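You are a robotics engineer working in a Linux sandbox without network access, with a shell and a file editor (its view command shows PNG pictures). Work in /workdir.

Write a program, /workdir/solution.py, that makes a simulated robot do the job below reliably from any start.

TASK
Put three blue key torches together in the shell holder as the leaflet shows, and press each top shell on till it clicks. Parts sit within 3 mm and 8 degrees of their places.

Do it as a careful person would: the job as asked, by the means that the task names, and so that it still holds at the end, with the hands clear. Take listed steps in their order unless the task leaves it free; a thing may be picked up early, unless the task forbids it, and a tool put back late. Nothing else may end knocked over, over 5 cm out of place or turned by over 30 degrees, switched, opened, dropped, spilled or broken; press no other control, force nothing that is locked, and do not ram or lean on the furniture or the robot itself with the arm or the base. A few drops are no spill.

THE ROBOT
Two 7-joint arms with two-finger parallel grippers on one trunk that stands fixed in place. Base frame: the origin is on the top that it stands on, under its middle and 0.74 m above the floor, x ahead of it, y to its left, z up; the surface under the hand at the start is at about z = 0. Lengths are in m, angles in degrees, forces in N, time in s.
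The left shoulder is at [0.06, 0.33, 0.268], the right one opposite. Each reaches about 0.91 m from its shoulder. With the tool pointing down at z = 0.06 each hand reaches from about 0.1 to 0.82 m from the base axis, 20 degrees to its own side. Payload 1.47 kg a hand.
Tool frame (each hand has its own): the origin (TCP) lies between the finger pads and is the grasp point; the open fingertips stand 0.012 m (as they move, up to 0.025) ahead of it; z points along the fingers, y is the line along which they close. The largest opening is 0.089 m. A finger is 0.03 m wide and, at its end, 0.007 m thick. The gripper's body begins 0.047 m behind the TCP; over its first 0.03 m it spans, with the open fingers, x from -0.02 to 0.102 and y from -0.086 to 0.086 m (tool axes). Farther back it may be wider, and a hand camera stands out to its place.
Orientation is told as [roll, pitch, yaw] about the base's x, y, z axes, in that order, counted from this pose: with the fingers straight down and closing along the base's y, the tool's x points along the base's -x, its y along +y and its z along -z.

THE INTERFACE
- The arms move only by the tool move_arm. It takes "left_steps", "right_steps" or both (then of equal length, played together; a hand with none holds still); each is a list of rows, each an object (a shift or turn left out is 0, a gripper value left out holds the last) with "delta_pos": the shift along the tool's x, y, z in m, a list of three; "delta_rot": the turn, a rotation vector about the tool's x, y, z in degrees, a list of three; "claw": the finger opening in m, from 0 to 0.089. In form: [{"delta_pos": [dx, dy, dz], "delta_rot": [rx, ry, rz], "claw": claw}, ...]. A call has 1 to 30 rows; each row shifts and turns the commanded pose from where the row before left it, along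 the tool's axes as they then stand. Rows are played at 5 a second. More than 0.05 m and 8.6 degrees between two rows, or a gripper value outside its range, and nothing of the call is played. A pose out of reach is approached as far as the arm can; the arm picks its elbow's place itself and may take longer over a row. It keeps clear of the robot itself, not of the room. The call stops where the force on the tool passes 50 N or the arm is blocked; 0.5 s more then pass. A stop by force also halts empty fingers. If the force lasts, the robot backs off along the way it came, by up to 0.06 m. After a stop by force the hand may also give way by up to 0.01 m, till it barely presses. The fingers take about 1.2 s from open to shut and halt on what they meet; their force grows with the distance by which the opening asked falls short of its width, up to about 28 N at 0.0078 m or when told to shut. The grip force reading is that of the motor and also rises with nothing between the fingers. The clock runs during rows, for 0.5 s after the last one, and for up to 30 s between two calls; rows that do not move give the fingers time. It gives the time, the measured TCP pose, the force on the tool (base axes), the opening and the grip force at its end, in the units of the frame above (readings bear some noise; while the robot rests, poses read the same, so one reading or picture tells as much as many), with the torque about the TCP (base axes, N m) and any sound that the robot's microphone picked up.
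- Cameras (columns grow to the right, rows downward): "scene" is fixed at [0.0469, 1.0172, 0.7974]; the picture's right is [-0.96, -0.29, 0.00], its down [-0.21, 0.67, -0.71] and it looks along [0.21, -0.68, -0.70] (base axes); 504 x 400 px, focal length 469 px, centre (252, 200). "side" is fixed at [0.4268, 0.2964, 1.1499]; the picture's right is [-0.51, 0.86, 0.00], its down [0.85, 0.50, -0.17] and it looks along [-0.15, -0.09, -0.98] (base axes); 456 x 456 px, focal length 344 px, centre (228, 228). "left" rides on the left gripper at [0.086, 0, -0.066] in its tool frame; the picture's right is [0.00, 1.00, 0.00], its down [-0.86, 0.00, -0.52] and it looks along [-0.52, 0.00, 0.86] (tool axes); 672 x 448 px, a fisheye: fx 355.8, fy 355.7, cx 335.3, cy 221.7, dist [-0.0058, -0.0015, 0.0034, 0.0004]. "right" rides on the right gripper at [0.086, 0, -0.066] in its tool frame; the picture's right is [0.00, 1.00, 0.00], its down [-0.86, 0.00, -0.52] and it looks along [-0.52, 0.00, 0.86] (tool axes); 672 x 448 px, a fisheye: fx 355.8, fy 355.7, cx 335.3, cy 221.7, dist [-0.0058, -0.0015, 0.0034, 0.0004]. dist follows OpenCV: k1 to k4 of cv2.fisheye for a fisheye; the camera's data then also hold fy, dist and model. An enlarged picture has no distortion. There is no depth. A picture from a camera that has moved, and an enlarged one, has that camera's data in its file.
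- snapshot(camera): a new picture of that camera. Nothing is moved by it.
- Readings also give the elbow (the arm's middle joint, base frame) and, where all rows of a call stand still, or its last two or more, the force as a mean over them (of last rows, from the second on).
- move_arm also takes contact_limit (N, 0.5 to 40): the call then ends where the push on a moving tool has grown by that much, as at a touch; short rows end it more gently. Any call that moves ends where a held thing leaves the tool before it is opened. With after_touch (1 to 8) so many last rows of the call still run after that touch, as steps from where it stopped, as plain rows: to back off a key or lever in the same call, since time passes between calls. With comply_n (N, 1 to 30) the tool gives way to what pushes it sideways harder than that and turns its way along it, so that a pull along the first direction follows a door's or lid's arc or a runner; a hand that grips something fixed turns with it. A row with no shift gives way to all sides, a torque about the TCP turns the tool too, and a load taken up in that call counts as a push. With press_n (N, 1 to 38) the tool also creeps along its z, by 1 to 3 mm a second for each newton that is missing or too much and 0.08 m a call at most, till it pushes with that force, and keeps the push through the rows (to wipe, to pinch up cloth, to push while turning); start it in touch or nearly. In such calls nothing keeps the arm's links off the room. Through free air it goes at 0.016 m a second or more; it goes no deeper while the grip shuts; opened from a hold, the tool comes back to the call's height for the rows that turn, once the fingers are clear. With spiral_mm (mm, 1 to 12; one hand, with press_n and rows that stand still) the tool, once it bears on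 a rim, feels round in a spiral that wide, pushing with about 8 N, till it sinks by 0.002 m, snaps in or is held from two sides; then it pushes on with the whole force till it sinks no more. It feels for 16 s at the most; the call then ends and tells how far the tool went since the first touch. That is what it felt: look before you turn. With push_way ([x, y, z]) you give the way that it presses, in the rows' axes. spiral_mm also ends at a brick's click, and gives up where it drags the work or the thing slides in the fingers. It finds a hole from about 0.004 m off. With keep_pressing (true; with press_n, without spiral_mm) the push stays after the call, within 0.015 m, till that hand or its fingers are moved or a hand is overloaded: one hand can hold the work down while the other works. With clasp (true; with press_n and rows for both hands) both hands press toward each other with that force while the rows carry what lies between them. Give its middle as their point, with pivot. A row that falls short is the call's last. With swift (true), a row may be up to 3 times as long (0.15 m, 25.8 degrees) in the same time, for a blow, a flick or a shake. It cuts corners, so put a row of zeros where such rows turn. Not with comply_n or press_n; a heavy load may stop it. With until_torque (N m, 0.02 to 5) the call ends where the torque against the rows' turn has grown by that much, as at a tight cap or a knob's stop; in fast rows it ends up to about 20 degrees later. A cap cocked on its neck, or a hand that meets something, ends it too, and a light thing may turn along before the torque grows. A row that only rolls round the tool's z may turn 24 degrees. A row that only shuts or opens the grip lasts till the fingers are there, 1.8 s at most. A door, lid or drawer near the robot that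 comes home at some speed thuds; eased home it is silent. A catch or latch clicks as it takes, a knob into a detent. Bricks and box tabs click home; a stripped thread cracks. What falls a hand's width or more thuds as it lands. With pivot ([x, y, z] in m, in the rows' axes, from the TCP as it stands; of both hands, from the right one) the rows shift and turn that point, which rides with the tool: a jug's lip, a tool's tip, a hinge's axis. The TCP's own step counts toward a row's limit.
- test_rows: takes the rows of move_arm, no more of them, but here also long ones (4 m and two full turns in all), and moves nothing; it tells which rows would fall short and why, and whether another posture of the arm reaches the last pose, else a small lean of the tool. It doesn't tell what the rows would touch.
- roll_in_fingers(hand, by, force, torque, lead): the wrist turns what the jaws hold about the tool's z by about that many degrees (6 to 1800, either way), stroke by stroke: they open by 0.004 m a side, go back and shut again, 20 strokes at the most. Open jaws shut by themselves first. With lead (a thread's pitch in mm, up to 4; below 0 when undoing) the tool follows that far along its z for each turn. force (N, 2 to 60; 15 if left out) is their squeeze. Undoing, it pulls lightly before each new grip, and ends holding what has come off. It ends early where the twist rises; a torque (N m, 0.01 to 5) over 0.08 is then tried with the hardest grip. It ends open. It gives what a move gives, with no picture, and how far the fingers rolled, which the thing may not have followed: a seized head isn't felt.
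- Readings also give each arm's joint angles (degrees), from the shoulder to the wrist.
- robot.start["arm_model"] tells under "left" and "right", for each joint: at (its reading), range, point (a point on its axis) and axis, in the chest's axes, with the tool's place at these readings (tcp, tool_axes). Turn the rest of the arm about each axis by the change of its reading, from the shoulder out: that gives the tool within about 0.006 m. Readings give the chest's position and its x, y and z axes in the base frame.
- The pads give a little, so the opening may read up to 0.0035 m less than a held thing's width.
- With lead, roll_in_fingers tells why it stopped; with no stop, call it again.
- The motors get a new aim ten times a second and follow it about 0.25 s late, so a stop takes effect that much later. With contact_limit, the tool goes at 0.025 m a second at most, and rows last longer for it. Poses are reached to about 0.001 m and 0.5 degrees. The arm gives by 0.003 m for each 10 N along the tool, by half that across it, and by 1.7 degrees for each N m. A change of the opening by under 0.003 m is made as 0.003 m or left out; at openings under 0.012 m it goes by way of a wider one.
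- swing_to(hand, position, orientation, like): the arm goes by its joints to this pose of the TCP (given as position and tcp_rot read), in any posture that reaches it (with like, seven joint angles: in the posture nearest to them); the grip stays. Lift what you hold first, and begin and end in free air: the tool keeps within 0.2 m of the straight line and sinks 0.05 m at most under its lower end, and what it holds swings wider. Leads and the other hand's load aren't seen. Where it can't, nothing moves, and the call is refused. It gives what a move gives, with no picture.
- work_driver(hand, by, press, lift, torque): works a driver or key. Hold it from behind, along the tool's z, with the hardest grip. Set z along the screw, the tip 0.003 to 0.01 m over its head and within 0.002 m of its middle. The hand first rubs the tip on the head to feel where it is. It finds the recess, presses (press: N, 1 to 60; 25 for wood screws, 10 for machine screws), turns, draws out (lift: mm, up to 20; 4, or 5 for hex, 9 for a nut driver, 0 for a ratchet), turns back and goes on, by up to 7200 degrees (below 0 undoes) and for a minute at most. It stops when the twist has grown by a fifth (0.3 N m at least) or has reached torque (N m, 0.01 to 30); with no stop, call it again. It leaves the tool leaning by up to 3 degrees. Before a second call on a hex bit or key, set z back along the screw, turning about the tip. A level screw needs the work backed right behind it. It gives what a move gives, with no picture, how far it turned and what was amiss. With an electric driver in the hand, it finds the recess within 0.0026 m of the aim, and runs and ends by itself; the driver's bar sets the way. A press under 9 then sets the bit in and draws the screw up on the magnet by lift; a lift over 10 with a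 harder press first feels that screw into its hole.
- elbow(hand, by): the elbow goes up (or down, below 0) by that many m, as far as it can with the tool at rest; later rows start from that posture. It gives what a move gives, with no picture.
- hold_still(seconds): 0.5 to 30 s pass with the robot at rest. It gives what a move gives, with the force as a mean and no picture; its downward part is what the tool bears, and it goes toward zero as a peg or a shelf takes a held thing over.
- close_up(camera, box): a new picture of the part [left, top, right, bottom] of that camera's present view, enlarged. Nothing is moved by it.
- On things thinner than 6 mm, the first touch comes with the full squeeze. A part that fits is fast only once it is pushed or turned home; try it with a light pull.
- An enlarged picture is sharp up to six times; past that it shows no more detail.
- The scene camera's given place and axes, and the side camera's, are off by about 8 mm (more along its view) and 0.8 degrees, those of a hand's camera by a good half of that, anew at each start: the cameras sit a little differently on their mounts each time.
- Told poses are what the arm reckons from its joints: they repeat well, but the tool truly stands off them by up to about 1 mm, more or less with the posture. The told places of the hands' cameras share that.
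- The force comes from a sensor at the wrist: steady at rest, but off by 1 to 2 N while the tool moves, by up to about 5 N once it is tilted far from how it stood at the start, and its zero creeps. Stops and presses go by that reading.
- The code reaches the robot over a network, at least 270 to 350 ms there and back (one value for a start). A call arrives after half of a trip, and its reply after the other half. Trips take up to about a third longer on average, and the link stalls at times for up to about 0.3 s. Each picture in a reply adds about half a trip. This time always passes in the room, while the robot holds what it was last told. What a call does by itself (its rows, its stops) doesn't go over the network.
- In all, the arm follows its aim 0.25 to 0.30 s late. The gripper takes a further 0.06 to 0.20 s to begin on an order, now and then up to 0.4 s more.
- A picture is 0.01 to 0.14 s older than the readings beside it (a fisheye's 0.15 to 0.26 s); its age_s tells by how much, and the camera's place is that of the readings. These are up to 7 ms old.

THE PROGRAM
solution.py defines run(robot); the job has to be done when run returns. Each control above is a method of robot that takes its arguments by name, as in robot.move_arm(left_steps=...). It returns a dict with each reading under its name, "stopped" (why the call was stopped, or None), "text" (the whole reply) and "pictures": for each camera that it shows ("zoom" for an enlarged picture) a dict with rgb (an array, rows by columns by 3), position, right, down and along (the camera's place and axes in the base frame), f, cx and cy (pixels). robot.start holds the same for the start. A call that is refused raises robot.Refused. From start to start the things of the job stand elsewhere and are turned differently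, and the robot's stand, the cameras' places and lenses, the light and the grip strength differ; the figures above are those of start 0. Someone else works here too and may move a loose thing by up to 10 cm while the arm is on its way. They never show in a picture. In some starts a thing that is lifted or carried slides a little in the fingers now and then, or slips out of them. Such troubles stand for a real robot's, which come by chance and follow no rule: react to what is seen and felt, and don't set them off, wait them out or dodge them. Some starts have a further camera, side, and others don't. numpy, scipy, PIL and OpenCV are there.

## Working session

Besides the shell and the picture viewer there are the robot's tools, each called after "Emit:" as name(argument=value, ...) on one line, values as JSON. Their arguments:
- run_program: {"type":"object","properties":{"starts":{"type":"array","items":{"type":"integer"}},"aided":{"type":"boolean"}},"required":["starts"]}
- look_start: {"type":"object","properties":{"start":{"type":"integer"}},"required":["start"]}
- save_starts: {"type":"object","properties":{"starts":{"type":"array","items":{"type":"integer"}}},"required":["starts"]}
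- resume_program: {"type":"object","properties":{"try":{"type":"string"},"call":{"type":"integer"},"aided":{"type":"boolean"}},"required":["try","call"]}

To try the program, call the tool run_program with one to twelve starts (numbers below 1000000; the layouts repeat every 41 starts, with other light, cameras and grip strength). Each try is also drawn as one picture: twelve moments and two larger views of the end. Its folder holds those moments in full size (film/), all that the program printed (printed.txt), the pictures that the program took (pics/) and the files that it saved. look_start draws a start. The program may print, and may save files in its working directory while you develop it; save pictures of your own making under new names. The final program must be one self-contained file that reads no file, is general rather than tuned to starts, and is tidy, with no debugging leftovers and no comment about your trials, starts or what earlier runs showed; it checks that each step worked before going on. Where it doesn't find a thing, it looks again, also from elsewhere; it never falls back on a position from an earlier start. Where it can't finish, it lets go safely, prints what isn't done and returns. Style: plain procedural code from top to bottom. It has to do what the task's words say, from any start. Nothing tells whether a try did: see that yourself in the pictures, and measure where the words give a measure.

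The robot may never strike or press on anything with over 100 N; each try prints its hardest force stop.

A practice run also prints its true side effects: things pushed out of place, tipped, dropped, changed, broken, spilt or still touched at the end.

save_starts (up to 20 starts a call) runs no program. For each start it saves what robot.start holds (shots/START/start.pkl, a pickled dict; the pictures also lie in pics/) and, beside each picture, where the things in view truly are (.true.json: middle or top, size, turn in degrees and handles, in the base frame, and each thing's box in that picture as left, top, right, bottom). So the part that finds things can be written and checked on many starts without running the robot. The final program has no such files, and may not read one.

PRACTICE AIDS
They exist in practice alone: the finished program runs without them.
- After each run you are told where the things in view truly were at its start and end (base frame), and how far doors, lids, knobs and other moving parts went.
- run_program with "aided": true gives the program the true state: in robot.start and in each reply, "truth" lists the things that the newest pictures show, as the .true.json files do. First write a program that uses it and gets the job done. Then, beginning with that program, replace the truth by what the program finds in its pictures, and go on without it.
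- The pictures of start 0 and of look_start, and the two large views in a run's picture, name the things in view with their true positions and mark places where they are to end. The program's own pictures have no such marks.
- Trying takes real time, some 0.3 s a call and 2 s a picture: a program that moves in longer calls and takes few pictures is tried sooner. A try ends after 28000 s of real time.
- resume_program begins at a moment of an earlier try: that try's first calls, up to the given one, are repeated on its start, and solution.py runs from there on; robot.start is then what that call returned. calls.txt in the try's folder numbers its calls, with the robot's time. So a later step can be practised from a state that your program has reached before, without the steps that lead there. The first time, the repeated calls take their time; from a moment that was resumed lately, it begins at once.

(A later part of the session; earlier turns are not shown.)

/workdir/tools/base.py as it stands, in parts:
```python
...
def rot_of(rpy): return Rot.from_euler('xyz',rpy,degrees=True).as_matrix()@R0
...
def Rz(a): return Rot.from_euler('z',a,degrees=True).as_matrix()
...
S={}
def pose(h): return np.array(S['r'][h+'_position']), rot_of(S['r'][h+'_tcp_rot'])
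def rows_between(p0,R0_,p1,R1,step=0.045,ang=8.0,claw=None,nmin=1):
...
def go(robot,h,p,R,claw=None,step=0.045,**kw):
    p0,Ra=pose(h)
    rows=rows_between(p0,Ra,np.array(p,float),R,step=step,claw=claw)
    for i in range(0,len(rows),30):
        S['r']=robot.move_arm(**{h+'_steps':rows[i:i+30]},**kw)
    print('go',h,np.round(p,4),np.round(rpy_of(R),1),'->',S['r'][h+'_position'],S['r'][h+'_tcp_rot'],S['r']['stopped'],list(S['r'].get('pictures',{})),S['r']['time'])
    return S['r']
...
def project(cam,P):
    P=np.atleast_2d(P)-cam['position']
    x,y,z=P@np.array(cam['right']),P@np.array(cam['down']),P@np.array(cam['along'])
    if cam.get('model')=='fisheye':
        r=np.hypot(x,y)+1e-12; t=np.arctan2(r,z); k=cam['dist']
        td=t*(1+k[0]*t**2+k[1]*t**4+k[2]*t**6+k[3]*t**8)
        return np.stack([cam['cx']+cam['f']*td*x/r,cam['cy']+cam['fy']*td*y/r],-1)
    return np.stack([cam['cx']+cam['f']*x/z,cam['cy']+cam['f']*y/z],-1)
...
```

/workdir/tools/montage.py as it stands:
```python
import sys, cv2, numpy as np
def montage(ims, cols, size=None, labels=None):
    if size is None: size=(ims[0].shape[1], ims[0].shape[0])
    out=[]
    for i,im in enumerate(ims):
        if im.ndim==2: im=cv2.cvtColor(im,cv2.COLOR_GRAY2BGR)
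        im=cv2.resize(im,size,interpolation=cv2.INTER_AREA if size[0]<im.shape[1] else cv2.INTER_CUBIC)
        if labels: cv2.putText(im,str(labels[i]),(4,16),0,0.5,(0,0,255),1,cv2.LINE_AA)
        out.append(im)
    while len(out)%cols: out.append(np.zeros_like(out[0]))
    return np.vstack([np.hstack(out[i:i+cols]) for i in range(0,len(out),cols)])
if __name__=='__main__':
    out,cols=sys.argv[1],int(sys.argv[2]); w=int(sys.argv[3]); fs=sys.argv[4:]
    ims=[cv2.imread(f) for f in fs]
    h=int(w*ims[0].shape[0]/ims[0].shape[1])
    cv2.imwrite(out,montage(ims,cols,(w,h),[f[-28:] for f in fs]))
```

View /workdir/v/m.png

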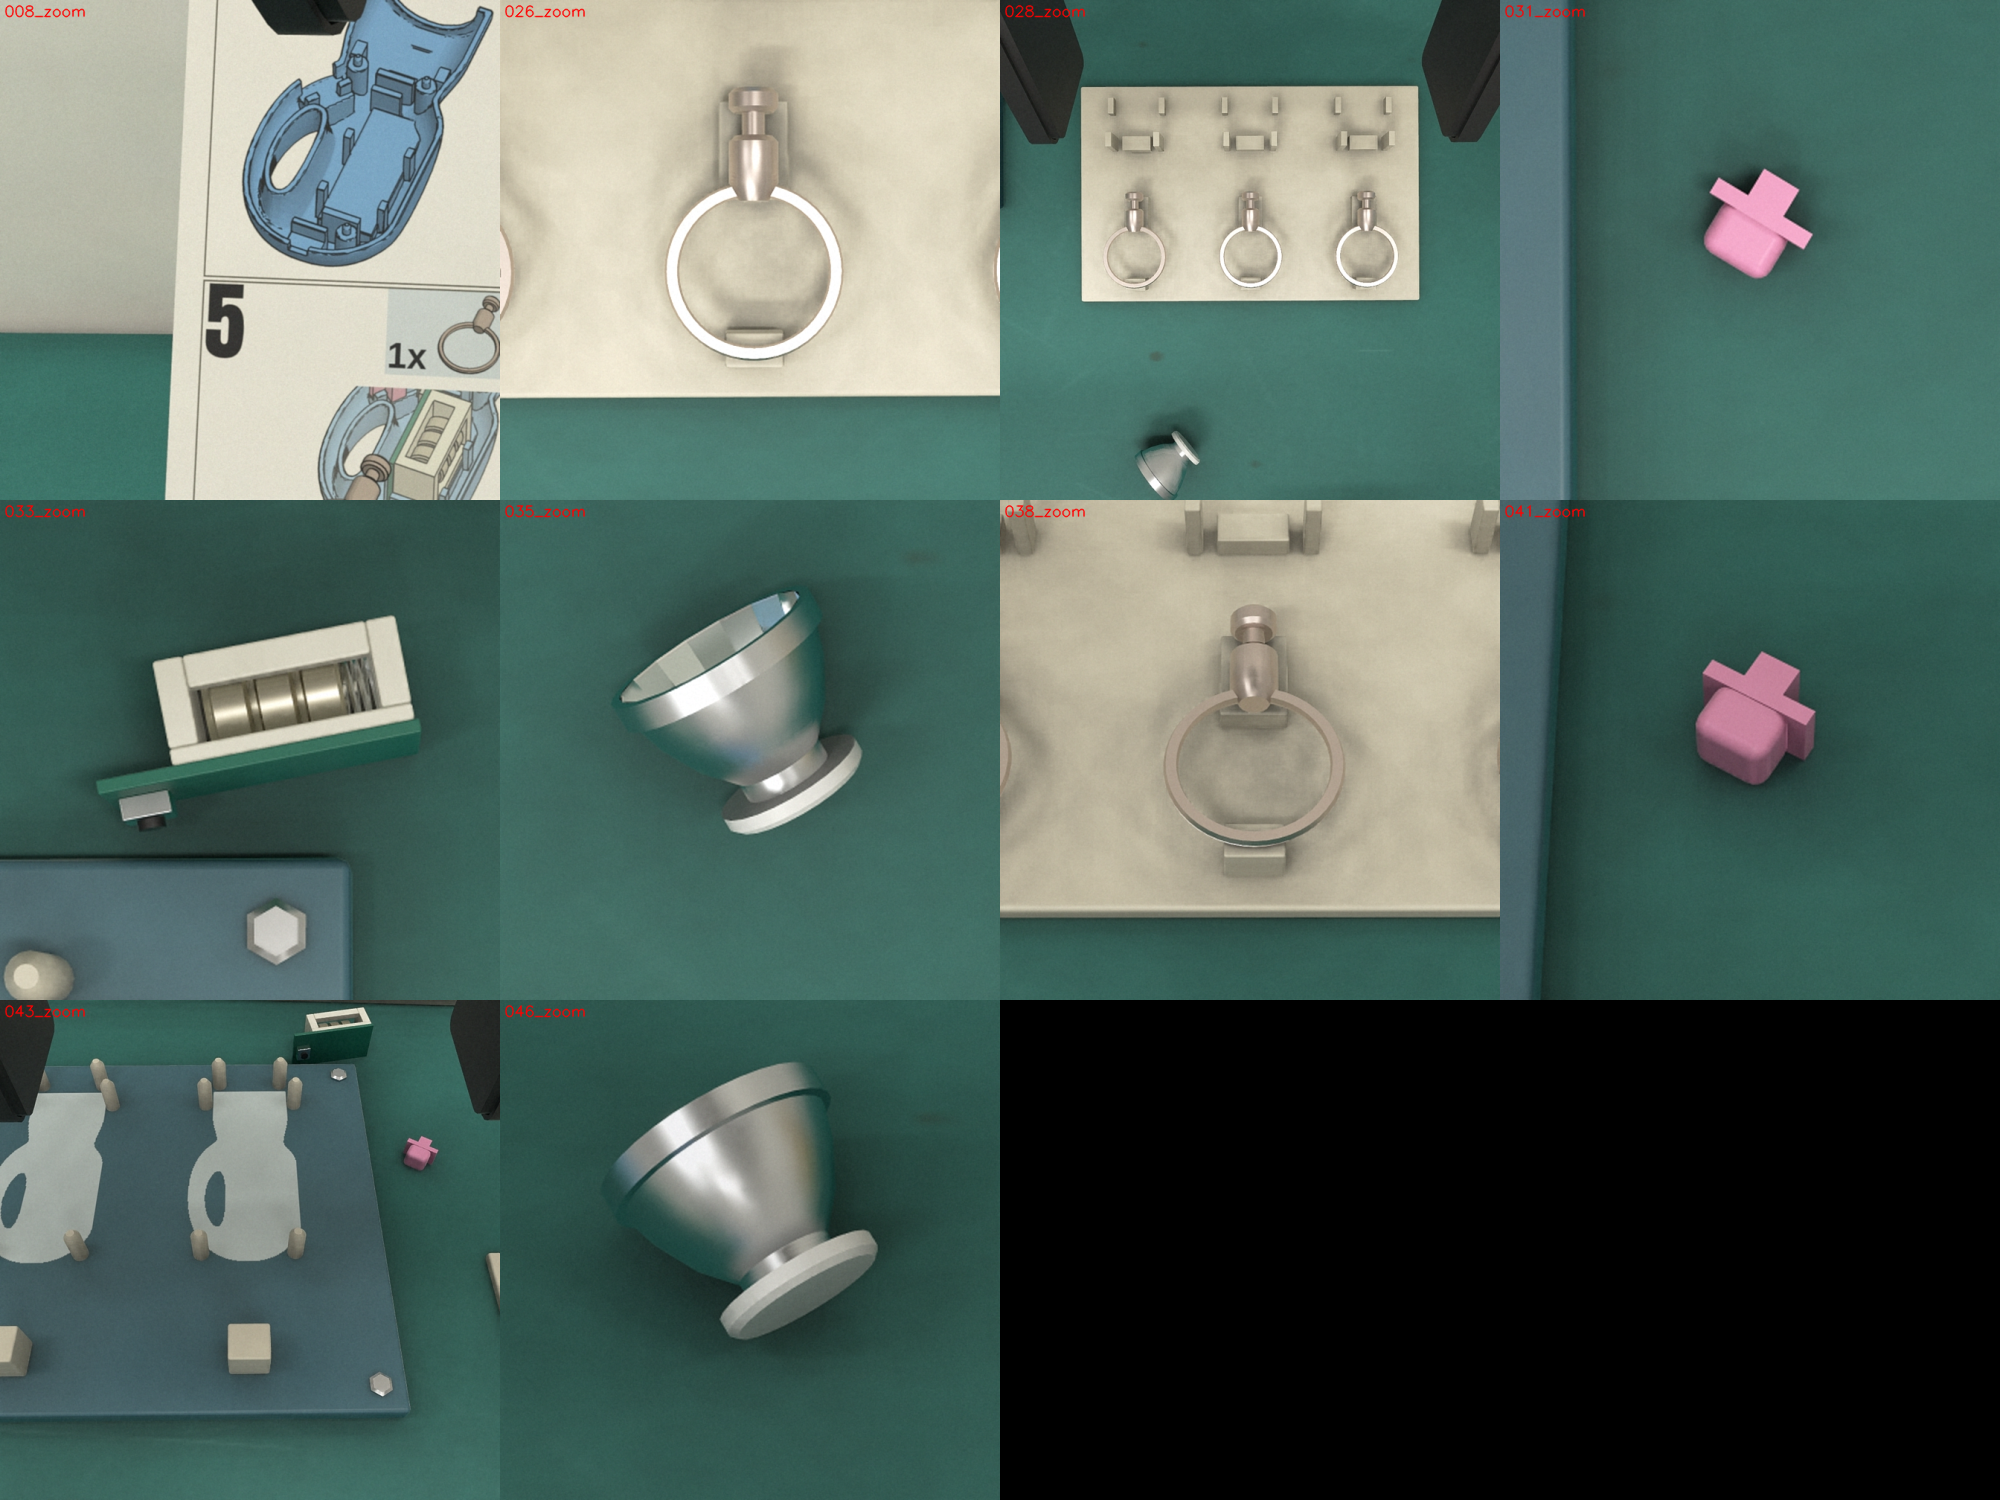

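```bash
cd /workdir; python3 -c "
import importlib.metadata as m
print([(d.metadata['Name'],d.version) for d in m.distributions()])"; cat tools/base.py - > solution.py <<'E'
def run(robot):
    S['r']=robot.start
    h='left'
    p,R=pose(h)
    def cmd(p1,R1,claw=None,extra=0,step=0.045,**kw):
        nonlocal p,R
        rows=rows_between(p,R,np.array(p1,float),R1,claw=claw,step=step)+[{}]*extra
        S['r']=r=robot.move_arm(left_steps=rows,**kw)
        p,R=np.array(p1,float),R1
        q,Q=pose(h)
        print('cmd',np.round(p1,4),'err',np.round((q-p)*1000,1),np.round(Rot.from_matrix(Q@R.T).as_rotvec(degrees=True),2),r['stopped'],r['time'],r['left_finger_gap'],r['left_contact_force'])
        return r
    def hold(t):
        S['r']=r=robot.hold_still(seconds=t); q,Q=pose(h)
        print('   hold err',np.round((q-p)*1000,1),np.round(Rot.from_matrix(Q@R.T).as_rotvec(degrees=True),2),r['time'],r['left_contact_force'])
    t0=time.time()
    cmd([0.25,0.65,0.15],rot_of([0,0,0])); hold(0.5); hold(1)
    cmd([0.35,0.65,0.10],rot_of([0,0,0])); hold(0.5)
    cmd([0.25,0.65,0.10],rot_of([0,0,40]),extra=3); hold(0.5)
    for i in range(4): cmd(p+[0.0003,0,0],R)
    for i in range(4): cmd(p+[0,-0.0003,0],R)
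    for i in range(3): cmd(p+[0,0,-0.0003],R)
    for i in range(3): cmd(p,Rz(0.3)@R)
    cmd([0.28,0.68,0.04],rot_of([0,0,0]),extra=3)
    print('real',time.time()-t0)
    for g in (0.089,0.07,0.05,0.04,0.03,0.02,0.012,0.006,0.0):
        S['r']=robot.move_arm(left_steps=[{'claw':g},{},{}])
        r=robot.move_arm(left_steps=[{'delta_pos':[0,0,0.001]}]*30,contact_limit=3); S['r']=r
        print(g,r['left_finger_gap'],r['left_position'],r['left_contact_force'],r['stopped'],r['time'])
        r=robot.hold_still(seconds=0.5); S['r']=r
        print('    ',r['left_position'],r['left_contact_force'],r['left_torque'],r['left_grasp_force'])
        p,R=pose(h)
        cmd([0.28,0.68,0.035],rot_of([0,0,0]),extra=1)
    print(r['text'])
    print('real',time.time()-t0)
    cmd([0.28,0.68,0.06],rot_of([0,0,0]),extra=1)
    for g in (0.089,0.045,0.028,0.012,0.0):
        S['r']=robot.move_arm(left_steps=[{'claw':g},{},{}])
        robot.snapshot(camera='left')
    print('real',time.time()-t0)
E
```

```text
[('opencv-python-headless', '4.12.0.88'), ('PyOpenGL', '3.1.10'), ('scipy', '1.16.1'), ('pillow', '12.3.0'), ('fsspec', '2024.12.0'), ('numpy', '2.3.5'), ('absl-py', '2.2.2'), ('glfw', '2.10.0'), ('mujoco', '3.10.0'), ('etils', '1.12.0'), ('typing_extensions', '4.15.0'), ('importlib_resources', '6.4.4'), ('zipp', '3.21.0')]
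```

Emit:
run_program(starts=[0])

```text
start 0: the program ran to its end; ended at 117 s after 69 calls; force stops 0; side effects: none; picture: runs/004_start0/film.png
truly, at the start (base frame, m): bottom shell middle [0.299, 0.538, 0.01], turned 149.0 degrees; cell module middle [0.462, 0.151, 0.009], turned 101.0 degrees; lamp reflector middle [0.245, 0.347, 0.012], turned -34.0 degrees; large button middle [0.395, 0.118, 0.004], turned 59.0 degrees; swivel ring middle [0.268, 0.071, 0.013], turned 0.0 degrees; bottom shell middle [0.493, 0.687, 0.01], turned -55.0 degrees; cell module middle [0.174, 0.293, 0.009], turned 59.0 degrees; lamp reflector middle [0.161, 0.054, 0.012], turned 130.0 degrees; large button middle [0.161, 0.561, 0.004], turned 88.0 degrees; swivel ring middle [0.268, 0.015, 0.013], turned 0.0 degrees; bottom shell middle [0.421, 0.503, 0.01], turned 121.0 degrees; cell module middle [0.113, 0.612, 0.009], turned 93.0 degrees; lamp reflector middle [0.451, -0.147, 0.012], turned 31.0 degrees; large button middle [0.148, 0.477, 0.004], turned -86.0 degrees; swivel ring middle [0.268, -0.041, 0.013], turned 0.0 degrees; top shell middle [0.179, 0.201, 0.008], turned -159.0 degrees
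truly, at the end (base frame, m): bottom shell middle [0.299, 0.538, 0.01], turned 149.0 degrees; cell module middle [0.462, 0.151, 0.009], turned 101.0 degrees; lamp reflector middle [0.245, 0.347, 0.012], turned -34.0 degrees; large button middle [0.395, 0.118, 0.004], turned 59.0 degrees; swivel ring middle [0.268, 0.071, 0.013], turned 0.0 degrees; bottom shell middle [0.493, 0.687, 0.01], turned -55.0 degrees; cell module middle [0.174, 0.293, 0.009], turned 59.0 degrees; lamp reflector middle [0.161, 0.054, 0.012], turned 130.0 degrees; large button middle [0.161, 0.561, 0.004], turned 88.0 degrees; swivel ring middle [0.268, 0.015, 0.013], turned 0.0 degrees; bottom shell middle [0.421, 0.503, 0.01], turned 121.0 degrees; cell module middle [0.113, 0.612, 0.009], turned 93.0 degrees; lamp reflector middle [0.451, -0.147, 0.012], turned 31.0 degrees; large button middle [0.148, 0.477, 0.004], turned -86.0 degrees; swivel ring middle [0.268, -0.041, 0.013], turned 0.0 degrees; top shell middle [0.179, 0.201, 0.008], turned -159.0 degrees
 0.035] err [-0.2  0.2  0. ] [0.1 0.  0.1] None 72.9 0.03 [-0.1, 0.3, 0.0]
0.02 0.0199 [0.2796, 0.6804, 0.0253] [-0.1, 0.0, 0.7] stopped in row 13 (left hand): the force on the tool changed by as much as was asked; the commanded pose now lies on the row's line, as far along as the tool got 78.0
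     [0.2796, 0.6806, 0.0253] [0.1, 0.0, 0.4] [-0.02, 0.02, -0.01] 0.6
cmd [0.28  0.68  0.035] err [ 0.1 -0.2  0.4] [0.1 0.  0.1] None 80.5 0.0199 [-0.2, 0.2, 0.4]
0.012 0.012 [0.2801, 0.6801, 0.0254] [-0.2, -0.1, 0.7] stopped in row 12 (left hand): the force on the tool changed by as much as was asked; the commanded pose now lies on the row's line, as far along as the tool got 85.5
     [0.2802, 0.6802, 0.0254] [-0.2, 0.1, 0.5] [-0.03, -0.02, 0.0] 0.1
cmd [0.28  0.68  0.035] err [-0.9 -0.8  0. ] [-0.4 -0.1 -0.4] None 87.9 0.012 [0.0, 0.0, 0.1]
0.006 0.0059 [0.2798, 0.6797, 0.025] [0.2, 0.1, 0.5] stopped in row 13 (left hand): the force on the tool changed by as much as was asked; the commanded pose now lies on the row's line, as far along as the tool got 93.0
     [0.2797, 0.6797, 0.025] [0.1, 0.2, 0.6] [-0.02, 0.0, 0.0] 0.0
cmd [0.28  0.68  0.035] err [-0.4 -0.5 -0.3] [0.  0.  0.1] None 95.5 0.0059 [-0.1, 0.2, 0.0]
0.0 0.0 [0.2802, 0.68, 0.0246] [-0.1, -0.5, 0.9] stopped in row 13 (left hand): the force on the tool changed by as much as was asked; the commanded pose now lies on the row's line, as far along as the tool got 100.5
     [0.2803, 0.6801, 0.0246] [0.3, -0.1, 0.4] [0.02, 0.04, 0.0] 22.7
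cmd [0.28  0.68  0.035] err [ 0.  -0.5 -0.5] [0.1 0.  0.1] None 102.9 0.0 [0.0, 0.2, 0.3]
time: 101.7
left_position: [0.2803, 0.6801, 0.0246]
left_tcp_rot: [0.0, 0.0, 0.1]
left_contact_force: [0.3, -0.1, 0.4]
left_mean force: [0.12, -0.17, 0.54]
left_torque: [0.02, 0.04, 0.0]
left_finger_gap: 0.0
left_grasp_force: 22.7
left_joint angles: [-42.5, 12.9, -14.5, 140.8, 7.1, 26.8, 117.1]
left_elbow: [0.1359, 0.418, 0.5419]
right_position: [0.3904, 0.0294, 0.3131]
right_tcp_rot: [0.1, 0.0, 0.0]
right_contact_force: [0.1, -0.2, 0.0]
right_mean force: [0.14, -0.2, 0.05]
right_torque: [0.03, 0.02, -0.01]
right_finger_gap: 0.0888
right_grasp_force: 0.0
right_joint angles: [41.2, 1.6, 6.3, 101.1, -0.2, 77.3, -132.5]
right_elbow: [0.1019, -0.286, 0.5592]
chest position: [0.0, -0.0, 0.2679]
chest axes: [[1.0, 0.0, 0.0], [0.0, 1.0, 0.0], [0.0, 0.0, 1.0]]
real 30.98945450782776
cmd [0.28 0.68 0.06] err [-0.1 -1.  -0.1] [0.1 0.  0.1] None 104.1 0.0 [0.1, 0.1, 0.1]
real 37.72085380554199
```

```bash
cd /workdir; head -n 75 runs/004*/printed.txt | cut -c1-200
```

```text
cmd [0.25 0.65 0.15] err [ 0.4 -0.6  1.3] [0. 0. 0.] None 2.7 0.0888 [-0.1, 0.2, -0.1]
   hold err [ 0.3 -0.5  1.3] [0. 0. 0.] 4.0 [0.0, 0.1, 0.1]
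   hold err [ 0.3 -0.5  1.3] [0. 0. 0.] 5.8 [0.0, 0.2, -0.3]
cmd [0.35 0.65 0.1 ] err [-1.3  0.9  0.3] [0. 0. 0.] None 8.0 0.0888 [0.0, 0.3, 0.0]
   hold err [-1.2  0.9  0.3] [0. 0. 0.] 9.2 [0.1, 0.2, -0.2]
cmd [0.25 0.65 0.1 ] err [-0.9  0.2  0.7] [ 0.2  -0.09 -0.3 ] None 12.4 0.0888 [-0.2, 0.3, 0.4]
   hold err [-0.9  0.1  0.6] [ 0.2  -0.09 -0.3 ] 13.7 [-0.3, 0.1, 0.4]
cmd [0.2503 0.65   0.1   ] err [0.  0.4 0.7] [ 0.2  -0.09 -0.3 ] None 14.7 0.0888 [-0.3, 0.2, 0.5]
cmd [0.2506 0.65   0.1   ] err [-0.4  0.4  0.7] [ 0.2  -0.09 -0.3 ] None 15.7 0.0888 [-0.4, 0.2, 0.5]
cmd [0.2509 0.65   0.1   ] err [-0.7  0.4  0.7] [ 0.2  -0.09 -0.3 ] None 16.8 0.0888 [-0.2, 0.4, 0.4]
cmd [0.2512 0.65   0.1   ] err [0.2 0.  0.7] [ 0.2  -0.09 -0.3 ] None 17.8 0.0888 [-0.2, 0.3, 0.3]
cmd [0.2512 0.6497 0.1   ] err [0.1 0.3 0.7] [ 0.2  -0.09 -0.3 ] None 18.8 0.0888 [-0.3, 0.4, 0.1]
cmd [0.2512 0.6494 0.1   ] err [0.1 0.6 0.7] [ 0.2  -0.09 -0.3 ] None 19.8 0.0888 [-0.3, 0.3, 0.1]
cmd [0.2512 0.6491 0.1   ] err [-0.8  0.4  0.4] [ 0.21 -0.09  0.1 ] None 20.8 0.0888 [-0.4, 0.4, 0.1]
cmd [0.2512 0.6488 0.1   ] err [-0.9  0.7  0.4] [ 0.21 -0.09  0.1 ] None 21.8 0.0888 [-0.3, 0.5, 0.2]
cmd [0.2512 0.6488 0.0997] err [-0.9  0.7  0.7] [ 0.21 -0.09  0.1 ] None 22.8 0.0888 [-0.2, 0.4, 0.1]
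cmd [0.2512 0.6488 0.0994] err [-0.9  0.7  1. ] [ 0.21 -0.09  0.1 ] None 23.8 0.0888 [-0.4, 0.3, 0.2]
cmd [0.2512 0.6488 0.0991] err [-0.8  0.5  0.5] [ 0.21 -0.09  0.1 ] None 24.8 0.0888 [-0.2, 0.3, 0.2]
cmd [0.2512 0.6488 0.0991] err [-0.8  0.5  0.5] [ 0.21 -0.09 -0.2 ] None 25.9 0.0888 [-0.1, 0.4, 0.1]
cmd [0.2512 0.6488 0.0991] err [-0.8  0.5  0.4] [ 0.21 -0.09  0.  ] None 26.9 0.0888 [-0.3, 0.4, 0.3]
cmd [0.2512 0.6488 0.0991] err [-0.8  0.5  0.4] [ 0.21 -0.09 -0.3 ] None 27.9 0.0888 [-0.2, 0.4, 0.3]
cmd [0.28 0.68 0.04] err [-0.7  0.2 -0.1] [0.1 0.  0.1] None 30.5 0.0888 [-0.3, 0.1, 0.2]
real 9.47547197341919
0.089 0.0888 [0.2795, 0.6799, 0.0124] [0.0, 0.3, 0.4] stopped in row 29 (left hand): the force on the tool changed by as much as was asked; the commanded pose now lies on the row's line, as far along 
     [0.2795, 0.6798, 0.0124] [0.0, 0.0, 0.3] [-0.01, 0.02, 0.0] 0.1
cmd [0.28  0.68  0.035] err [-0.4  0.4 -0.1] [0.1 0.  0.1] None 41.1 0.0888 [0.1, 0.1, 0.0]
0.07 0.07 [0.2801, 0.6807, 0.0189] [0.1, 0.2, 0.7] stopped in row 19 (left hand): the force on the tool changed by as much as was asked; the commanded pose now lies on the row's line, as far along as 
     [0.2801, 0.6807, 0.0189] [0.1, 0.1, 0.7] [-0.06, 0.04, 0.0] 0.2
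cmd [0.28  0.68  0.035] err [-0.5 -0.4 -0.2] [ 0.1 -0.  -0.4] None 50.0 0.07 [0.0, 0.1, 0.1]
0.05 0.0501 [0.2801, 0.6796, 0.0231] [0.1, 0.2, 0.5] stopped in row 14 (left hand): the force on the tool changed by as much as was asked; the commanded pose now lies on the row's line, as far along a
     [0.2801, 0.6797, 0.0231] [0.2, 0.4, 0.6] [-0.07, 0.01, 0.01] 0.8
cmd [0.28  0.68  0.035] err [-0.8  0.4 -0.5] [0.1 0.  0.1] None 57.9 0.0501 [0.0, 0.4, 0.0]
0.04 0.04 [0.2799, 0.6804, 0.0243] [0.1, 0.3, 0.6] stopped in row 13 (left hand): the force on the tool changed by as much as was asked; the commanded pose now lies on the row's line, as far along as 
     [0.2799, 0.6804, 0.0243] [-0.1, 0.1, 0.4] [-0.03, -0.02, 0.0] 0.0
cmd [0.28  0.68  0.035] err [-0.6 -0.4  0.1] [0.1 0.  0.1] None 65.4 0.04 [0.2, 0.3, 0.0]
0.03 0.03 [0.2802, 0.6796, 0.0252] [-0.2, 0.1, 0.5] stopped in row 12 (left hand): the force on the tool changed by as much as was asked; the commanded pose now lies on the row's line, as far along as
     [0.2802, 0.6796, 0.0252] [-0.1, 0.1, 0.3] [-0.04, -0.01, 0.01] 0.2
cmd [0.28  0.68  0.035] err [-0.2  0.2  0. ] [0.1 0.  0.1] None 72.9 0.03 [-0.1, 0.3, 0.0]
0.02 0.0199 [0.2796, 0.6804, 0.0253] [-0.1, 0.0, 0.7] stopped in row 13 (left hand): the force on the tool changed by as much as was asked; the commanded pose now lies on the row's line, as far along 
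     [0.2796, 0.6806, 0.0253] [0.1, 0.0, 0.4] [-0.02, 0.02, -0.01] 0.6
cmd [0.28  0.68  0.035] err [ 0.1 -0.2  0.4] [0.1 0.  0.1] None 80.5 0.0199 [-0.2, 0.2, 0.4]
0.012 0.012 [0.2801, 0.6801, 0.0254] [-0.2, -0.1, 0.7] stopped in row 12 (left hand): the force on the tool changed by as much as was asked; the commanded pose now lies on the row's line, as far along
     [0.2802, 0.6802, 0.0254] [-0.2, 0.1, 0.5] [-0.03, -0.02, 0.0] 0.1
cmd [0.28  0.68  0.035] err [-0.9 -0.8  0. ] [-0.4 -0.1 -0.4] None 87.9 0.012 [0.0, 0.0, 0.1]
0.006 0.0059 [0.2798, 0.6797, 0.025] [0.2, 0.1, 0.5] stopped in row 13 (left hand): the force on the tool changed by as much as was asked; the commanded pose now lies on the row's line, as far along a
     [0.2797, 0.6797, 0.025] [0.1, 0.2, 0.6] [-0.02, 0.0, 0.0] 0.0
cmd [0.28  0.68  0.035] err [-0.4 -0.5 -0.3] [0.  0.  0.1] None 95.5 0.0059 [-0.1, 0.2, 0.0]
0.0 0.0 [0.2802, 0.68, 0.0246] [-0.1, -0.5, 0.9] stopped in row 13 (left hand): the force on the tool changed by as much as was asked; the commanded pose now lies on the row's line, as far along as th
     [0.2803, 0.6801, 0.0246] [0.3, -0.1, 0.4] [0.02, 0.04, 0.0] 22.7
cmd [0.28  0.68  0.035] err [ 0.  -0.5 -0.5] [0.1 0.  0.1] None 102.9 0.0 [0.0, 0.2, 0.3]
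time: 101.7
left_position: [0.2803, 0.6801, 0.0246]
left_tcp_rot: [0.0, 0.0, 0.1]
left_contact_force: [0.3, -0.1, 0.4]
left_mean force: [0.12, -0.17, 0.54]
left_torque: [0.02, 0.04, 0.0]
left_finger_gap: 0.0
left_grasp_force: 22.7
left_joint angles: [-42.5, 12.9, -14.5, 140.8, 7.1, 26.8, 117.1]
left_elbow: [0.1359, 0.418, 0.5419]
right_position: [0.3904, 0.0294, 0.3131]
right_tcp_rot: [0.1, 0.0, 0.0]
right_contact_force: [0.1, -0.2, 0.0]
right_mean force: [0.14, -0.2, 0.05]
right_torque: [0.03, 0.02, -0.01]
right_finger_gap: 0.0888
right_grasp_force: 0.0
right_joint angles: [41.2, 1.6, 6.3, 101.1, -0.2, 77.3, -132.5]
right_elbow: [0.1019, -0.286, 0.5592]
chest position: [0.0, -0.0, 0.2679]
chest axes: [[1.0, 0.0, 0.0], [0.0, 1.0, 0.0], [0.0, 0.0, 1.0]]
real 30.98945450782776
cmd [0.28 0.68 0.06] err [-0.1 -1.  -0.1] [0.1 0.  0.1] None 104.1 0.0 [0.1, 0.1, 0.1]
real 37.72085380554199
```

```bash
cd /workdir; cat tools/base.py - > solution.py <<'E'
def run(robot):
    log=open('log.txt','w')
    def print(*a): log.write(' '.join(map(str,a))+'\n'); log.flush()
    S['r']=robot.start
    h='left'
    p,R=pose(h)
    def cmd(p1,R1,claw=None,extra=0,step=0.045,pre=[],**kw):
        nonlocal p,R
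        rows=pre+rows_between(p,R,np.array(p1,float),R1,claw=claw,step=step)+[{}]*extra
        S['r']=r=robot.move_arm(left_steps=rows,**kw)
        p,R=np.array(p1,float),R1
        q,Q=pose(h)
        print(np.round(p1*np.array(1000),1),'err',np.round((q-p)*1000,1),np.round(Rot.from_matrix(Q@R.T).as_rotvec(degrees=True),1),r['left_joint angles'])
        return r
    for P in ([0.36,0.27,0.09],[0.35,-0.1,0.09]):
        if P[1]<0: go(robot,'right',[0.35,-0.45,0.3],rot_of([0,0,0]))
        cmd(P,rot_of([0,0,0]))
        print('3mm steps')
        for i in range(6): cmd(p+[0,0,-0.003],R)
        print('1mm steps')
        for i in range(6): cmd(p+[0,0,-0.001],R)
        print('6mm in 0.5 mm rows')
        for i in range(3): cmd(p+[0,0,-0.006],R,step=0.0005)
        print('dither up/down 3')
        for i in range(4): cmd(p+[0.0002,0,0],R,pre=[{'delta_pos':[0,0,-0.003]},{'delta_pos':[0,0,0.003]}])
        cmd(p+[0,0,0.1],R)
E
```

```text
(no output)
```

Emit:
run_program(starts=[0])

```text
start 0: the program ran to its end; ended at 68 s after 43 calls; force stops 0; side effects: none; picture: runs/005_start0/film.png
truly, at the start (base frame, m): bottom shell middle [0.299, 0.538, 0.01], turned 149.0 degrees; cell module middle [0.462, 0.151, 0.009], turned 101.0 degrees; lamp reflector middle [0.245, 0.347, 0.012], turned -34.0 degrees; large button middle [0.395, 0.118, 0.004], turned 59.0 degrees; swivel ring middle [0.268, 0.071, 0.013], turned 0.0 degrees; bottom shell middle [0.493, 0.687, 0.01], turned -55.0 degrees; cell module middle [0.174, 0.293, 0.009], turned 59.0 degrees; lamp reflector middle [0.161, 0.054, 0.012], turned 130.0 degrees; large button middle [0.161, 0.561, 0.004], turned 88.0 degrees; swivel ring middle [0.268, 0.015, 0.013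], turned 0.0 degrees; bottom shell middle [0.421, 0.503, 0.01], turned 121.0 degrees; cell module middle [0.113, 0.612, 0.009], turned 93.0 degrees; lamp reflector middle [0.451, -0.147, 0.012], turned 31.0 degrees; large button middle [0.148, 0.477, 0.004], turned -86.0 degrees; swivel ring middle [0.268, -0.041, 0.013], turned 0.0 degrees; top shell middle [0.179, 0.201, 0.008], turned -159.0 degrees
truly, at the end (base frame, m): bottom shell middle [0.299, 0.538, 0.01], turned 149.0 degrees; cell module middle [0.462, 0.151, 0.009], turned 101.0 degrees; lamp reflector middle [0.245, 0.347, 0.012], turned -34.0 degrees; large button middle [0.395, 0.118, 0.004], turned 59.0 degrees; swivel ring middle [0.268, 0.071, 0.013], turned 0.0 degrees; bottom shell middle [0.493, 0.687, 0.01], turned -55.0 degrees; cell module middle [0.174, 0.293, 0.009], turned 59.0 degrees; lamp reflector middle [0.161, 0.054, 0.012], turned 130.0 degrees; large button middle [0.161, 0.561, 0.004], turned 88.0 degrees; swivel ring middle [0.268, 0.015, 0.013], turned 0.0 degrees; bottom shell middle [0.421, 0.503, 0.01], turned 121.0 degrees; cell module middle [0.113, 0.612, 0.009], turned 93.0 degrees; lamp reflector middle [0.451, -0.147, 0.012], turned 31.0 degrees; large button middle [0.148, 0.477, 0.004], turned -86.0 degrees; swivel ring middle [0.268, -0.041, 0.013], turned 0.0 degrees; top shell middle [0.179, 0.201, 0.008], turned -159.0 degrees
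go right [ 0.35 -0.45  0.3 ] [0. 0. 0.] -> [0.3501, -0.4497, 0.3011] [0.0, -0.1, 0.0] None [] 36.7
```

```bash
cd /workdir; ls runs/005*; cat runs/005*/log.txt
```

```text
calls.txt
film
film.png
log.txt
pics
printed.txt
solution.py
[360. 270.  90.] err [ 1.3 -0.5  0.7] [0. 0. 0.] [-24.8, -21.6, 39.2, 159.5, 21.4, 39.5, 175.6]
3mm steps
[360. 270.  87.] err [ 1.2 -0.5  0.3] [0. 0. 0.] [-25.0, -20.9, 39.5, 159.7, 21.3, 38.7, 175.7]
[360. 270.  84.] err [ 1.1 -0.5  0.1] [0. 0. 0.] [-25.2, -20.3, 39.8, 159.9, 21.1, 37.9, 175.9]
[360. 270.  81.] err [ 1.   0.6 -0.2] [0. 0. 0.] [-25.5, -19.6, 40.0, 160.1, 20.9, 37.1, 175.9]
[360. 270.  78.] err [ 0.5 -0.3  0.5] [0. 0. 0.] [-25.5, -19.2, 40.3, 160.3, 20.9, 36.4, 176.1]
[360. 270.  75.] err [ 0.8 -0.1  0.2] [ 0.  -0.1  0. ] [-27.4, -18.9, 42.4, 160.4, 21.9, 35.7, 175.5]
[360. 270.  72.] err [ 0.4 -0.4 -0.8] [0. 0. 0.] [-27.6, -18.0, 42.8, 160.6, 21.6, 34.8, 175.7]
1mm steps
[360. 270.  71.] err [ 0.6 -0.4 -0.4] [0. 0. 0.] [-27.7, -17.8, 42.9, 160.6, 21.5, 34.4, 175.8]
[360. 270.  70.] err [ 0.6 -0.2 -0.7] [0. 0. 0.] [-27.8, -17.5, 43.0, 160.7, 21.4, 34.2, 175.9]
[360. 270.  69.] err [ 0.5 -0.2  0.3] [0. 0. 0.] [-27.8, -17.5, 43.0, 160.7, 21.4, 34.2, 175.9]
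[360. 270.  68.] err [ 0.5 -0.1  0.4] [0. 0. 0.] [-27.9, -17.3, 43.1, 160.7, 21.3, 33.9, 176.0]
[360. 270.  67.] err [ 0.4 -0.1  0.5] [0. 0. 0.] [-28.0, -17.0, 43.2, 160.8, 21.2, 33.6, 176.1]
[360. 270.  66.] err [ 0.2 -0.1  0.2] [0. 0. 0.] [-28.1, -16.8, 43.3, 160.9, 21.1, 33.3, 176.2]
6mm in 0.5 mm rows
[360. 270.  60.] err [ 0.3  0.2 -0.5] [0. 0. 0.] [-30.6, -15.5, 46.1, 161.1, 21.5, 31.6, 175.9]
[360. 270.  54.] err [0.3 0.2 0.1] [0. 0. 0.] [-33.3, -14.6, 49.1, 161.2, 22.1, 30.3, 175.5]
[360. 270.  48.] err [ 0.3  0.1 -0.4] [0. 0. 0.] [-36.1, -13.2, 52.0, 161.4, 22.0, 28.6, 175.6]
dither up/down 3
[360.2 270.   48. ] err [-0.1  0.  -0.1] [0. 0. 0.] [-35.9, -13.3, 51.9, 161.4, 22.1, 28.7, 175.6]
[360.4 270.   48. ] err [0.4 0.4 0.2] [0. 0. 0.] [-36.0, -13.3, 51.9, 161.3, 22.0, 28.8, 175.6]
[360.6 270.   48. ] err [ 0.   0.4 -0.1] [0. 0. 0.] [-36.1, -13.2, 51.9, 161.3, 22.0, 28.7, 175.6]
[360.8 270.   48. ] err [0.6 0.3 0.2] [0. 0. 0.] [-36.2, -13.1, 51.9, 161.2, 21.8, 28.7, 175.7]
[360.8 270.  148. ] err [-0.4  0.   0.1] [ 0.  -0.2  0. ] [-29.0, -33.8, 40.1, 155.0, 26.0, 54.8, 170.4]
[ 350. -100.   90.] err [  4.  147.6  22. ] [ 0.1  0.1 -0. ] [-51.3, -69.2, 81.3, 133.2, 68.9, 82.0, 175.5]
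3mm steps
[ 350. -100.   87.] err [  4.1 147.5  22.8] [0.  0.  0.1] [-51.3, -69.2, 81.6, 133.3, 69.2, 81.7, 175.4]
[ 350. -100.   84.] err [  4.1 147.3  22.7] [0.1 0.  0. ] [-51.3, -69.3, 82.1, 133.5, 69.6, 81.4, 175.4]
[ 350. -100.   81.] err [  4.2 147.8  22.7] [0.1 0.  0. ] [-51.4, -69.4, 82.6, 133.6, 69.9, 81.1, 175.3]
[ 350. -100.   78.] err [  4.3 147.5  22.5] [0.1 0.  0. ] [-51.5, -69.5, 83.1, 133.7, 70.3, 80.8, 175.2]
[ 350. -100.   75.] err [  4.2 147.3  22.5] [0. 0. 0.] [-51.6, -69.5, 83.5, 133.8, 70.7, 80.5, 175.1]
[ 350. -100.   72.] err [  4.1 147.7  22.2] [0.  0.1 0. ] [-51.5, -67.9, 84.5, 134.1, 70.1, 78.7, 175.4]
1mm steps
[ 350. -100.   71.] err [  4.1 147.4  22.4] [0.1 0.  0. ] [-51.5, -67.9, 84.6, 134.1, 70.2, 78.6, 175.4]
[ 350. -100.   70.] err [  4.  147.7  22.6] [0. 0. 0.] [-51.5, -67.9, 84.7, 134.2, 70.4, 78.4, 175.4]
[ 350. -100.   69.] err [  4.1 147.7  22.3] [0. 0. 0.] [-51.5, -68.0, 84.9, 134.2, 70.5, 78.3, 175.3]
[ 350. -100.   68.] err [  4.  147.7  22.2] [0. 0. 0.] [-51.5, -68.0, 85.1, 134.2, 70.6, 78.2, 175.3]
[ 350. -100.   67.] err [  4.1 148.   23.2] [0. 0. 0.] [-51.5, -68.0, 85.1, 134.3, 70.6, 78.2, 175.3]
[ 350. -100.   66.] err [  4.1 147.5  23. ] [0. 0. 0.] [-51.6, -68.0, 85.3, 134.3, 70.8, 78.1, 175.3]
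6mm in 0.5 mm rows
[ 350. -100.   60.] err [  4.3 148.   22.2] [0.1 0.  0. ] [-51.8, -68.2, 86.4, 134.5, 71.6, 77.4, 175.1]
[ 350. -100.   54.] err [  4.8 147.7  23.2] [0.1 0.  0. ] [-52.0, -66.9, 87.6, 134.7, 71.5, 75.6, 175.2]
[ 350. -100.   48.] err [  4.5 148.   22.3] [0. 0. 0.] [-52.3, -67.0, 88.6, 134.9, 72.4, 75.0, 174.9]
dither up/down 3
[ 350.2 -100.    48. ] err [  5.  147.4  22.9] [0. 0. 0.] [-52.4, -67.0, 88.6, 134.7, 72.3, 75.0, 175.0]
[ 350.4 -100.    48. ] err [  4.9 147.7  23.1] [0. 0. 0.] [-52.4, -66.9, 88.6, 134.7, 72.2, 74.9, 175.0]
[ 350.6 -100.    48. ] err [  4.7 147.9  23. ] [0. 0. 0.] [-52.4, -66.9, 88.6, 134.8, 72.2, 74.9, 175.0]
[ 350.8 -100.    48. ] err [  4.8 147.9  23.1] [0. 0. 0.] [-52.4, -65.8, 88.9, 134.8, 71.6, 73.9, 175.2]
[ 350.8 -100.   148. ] err [  4.3 148.2 -32.8] [ 0.1 -0.1  0. ] [-51.4, -69.2, 80.9, 133.1, 68.6, 82.2, 175.4]
```

```bash
cd /workdir; cat > tools/stats.py <<'E'
import json,glob,pickle,numpy as np,cv2,sys
sys.path.insert(0,'tools')
from base import *
SH={'L':np.array([0.06,0.33]),'R':np.array([0.06,-0.33])}
def ortho(cam,z=0.0,res=0.002,ext=(-0.1,0.9,-0.7,1.0)):
    xs=np.arange(ext[1],ext[0],-res); ys=np.arange(ext[3],ext[2],-res)
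    X,Y=np.meshgrid(xs,ys,indexing='ij')
    P=np.stack([X.ravel(),Y.ravel(),np.full(X.size,z)],1)
    uv=project(cam,P).reshape(X.shape+(2,)).astype(np.float32)
    return cv2.remap(cam['rgb'],uv[...,0],uv[...,1],cv2.INTER_LINEAR)
ims=[]
for s in range(20):
    T={}
    for f in glob.glob(f'/workdir/shots/{s}/pics/*.true.json'):
        for t in json.load(open(f))['things']:
            T[(t['name'],tuple(t['centre']))]=t
    out=[]
    for (n,c),t in sorted(T.items()):
        c=np.array(c[:2]); dl,dr=[np.linalg.norm(c-SH[k]) for k in 'LR']
        if min(dl,dr)<0.17 or min(dl,dr)>0.6: out.append(f"{n.split()[0]}{c.tolist()} L{dl:.2f} R{dr:.2f}")
        if t['tilt']>5 and (n!='lamp reflector'): out.append('TILT '+n)
    print(s,'; '.join(out))
    st=pickle.load(open(f'/workdir/shots/{s}/start.pkl','rb'))
    im=ortho(st['pictures']['side'])[:,:,::-1].copy()
    for k in SH.values(): cv2.circle(im,(int((1.0-k[1])/0.002),int((0.9-k[0])/0.002)),350,(0,0,255),1)
    for (n,c),t in T.items(): cv2.circle(im,(int((1.0-c[1])/0.002),int((0.9-c[0])/0.002)),8,(0,255,255),1)
    ims.append(im)
from montage import montage
cv2.imwrite('v/m.png',montage(ims,4,(500,294),list(range(20))))
E
python3 tools/stats.py
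```

```text
0 cell[0.174, 0.293] L0.12 R0.63
1 cell[0.187, 0.431] L0.16 R0.77; lamp[0.225, -0.356] L0.71 R0.17
2 lamp[0.17, 0.411] L0.14 R0.75; large[0.556, 0.701] L0.62 R1.14
3 bottom[0.183, 0.261] L0.14 R0.60; cell[0.156, 0.442] L0.15 R0.78
4 cell[0.051, 0.438] L0.11 R0.77; large[0.175, 0.322] L0.12 R0.66; large[0.196, 0.277] L0.15 R0.62; swivel[0.109, -0.182] L0.51 R0.16
5 bottom[0.594, 0.711] L0.66 R1.17; lamp[0.165, 0.393] L0.12 R0.73
6 cell[0.139, 0.405] L0.11 R0.74
7 lamp[0.131, -0.195] L0.53 R0.15
8 swivel[0.223, -0.308] L0.66 R0.16
9 large[0.097, 0.469] L0.14 R0.80
10 bottom[0.194, 0.268] L0.15 R0.61; lamp[0.126, -0.253] L0.59 R0.10
11 top[0.051, -0.163] L0.49 R0.17
12 large[0.203, 0.391] L0.16 R0.74; top[0.155, -0.194] L0.53 R0.17
13 large[0.167, 0.27] L0.12 R0.61
14 bottom[0.157, 0.232] L0.14 R0.57
15 large[0.169, 0.211] L0.16 R0.55
16 
17 cell[0.113, 0.451] L0.13 R0.78; cell[0.187, 0.38] L0.14 R0.72; large[0.184, 0.25] L0.15 R0.59
18 swivel[0.215, -0.269] L0.62 R0.17
19 bottom[0.193, 0.25] L0.16 R0.60; cell[0.154, 0.375] L0.10 R0.71
```

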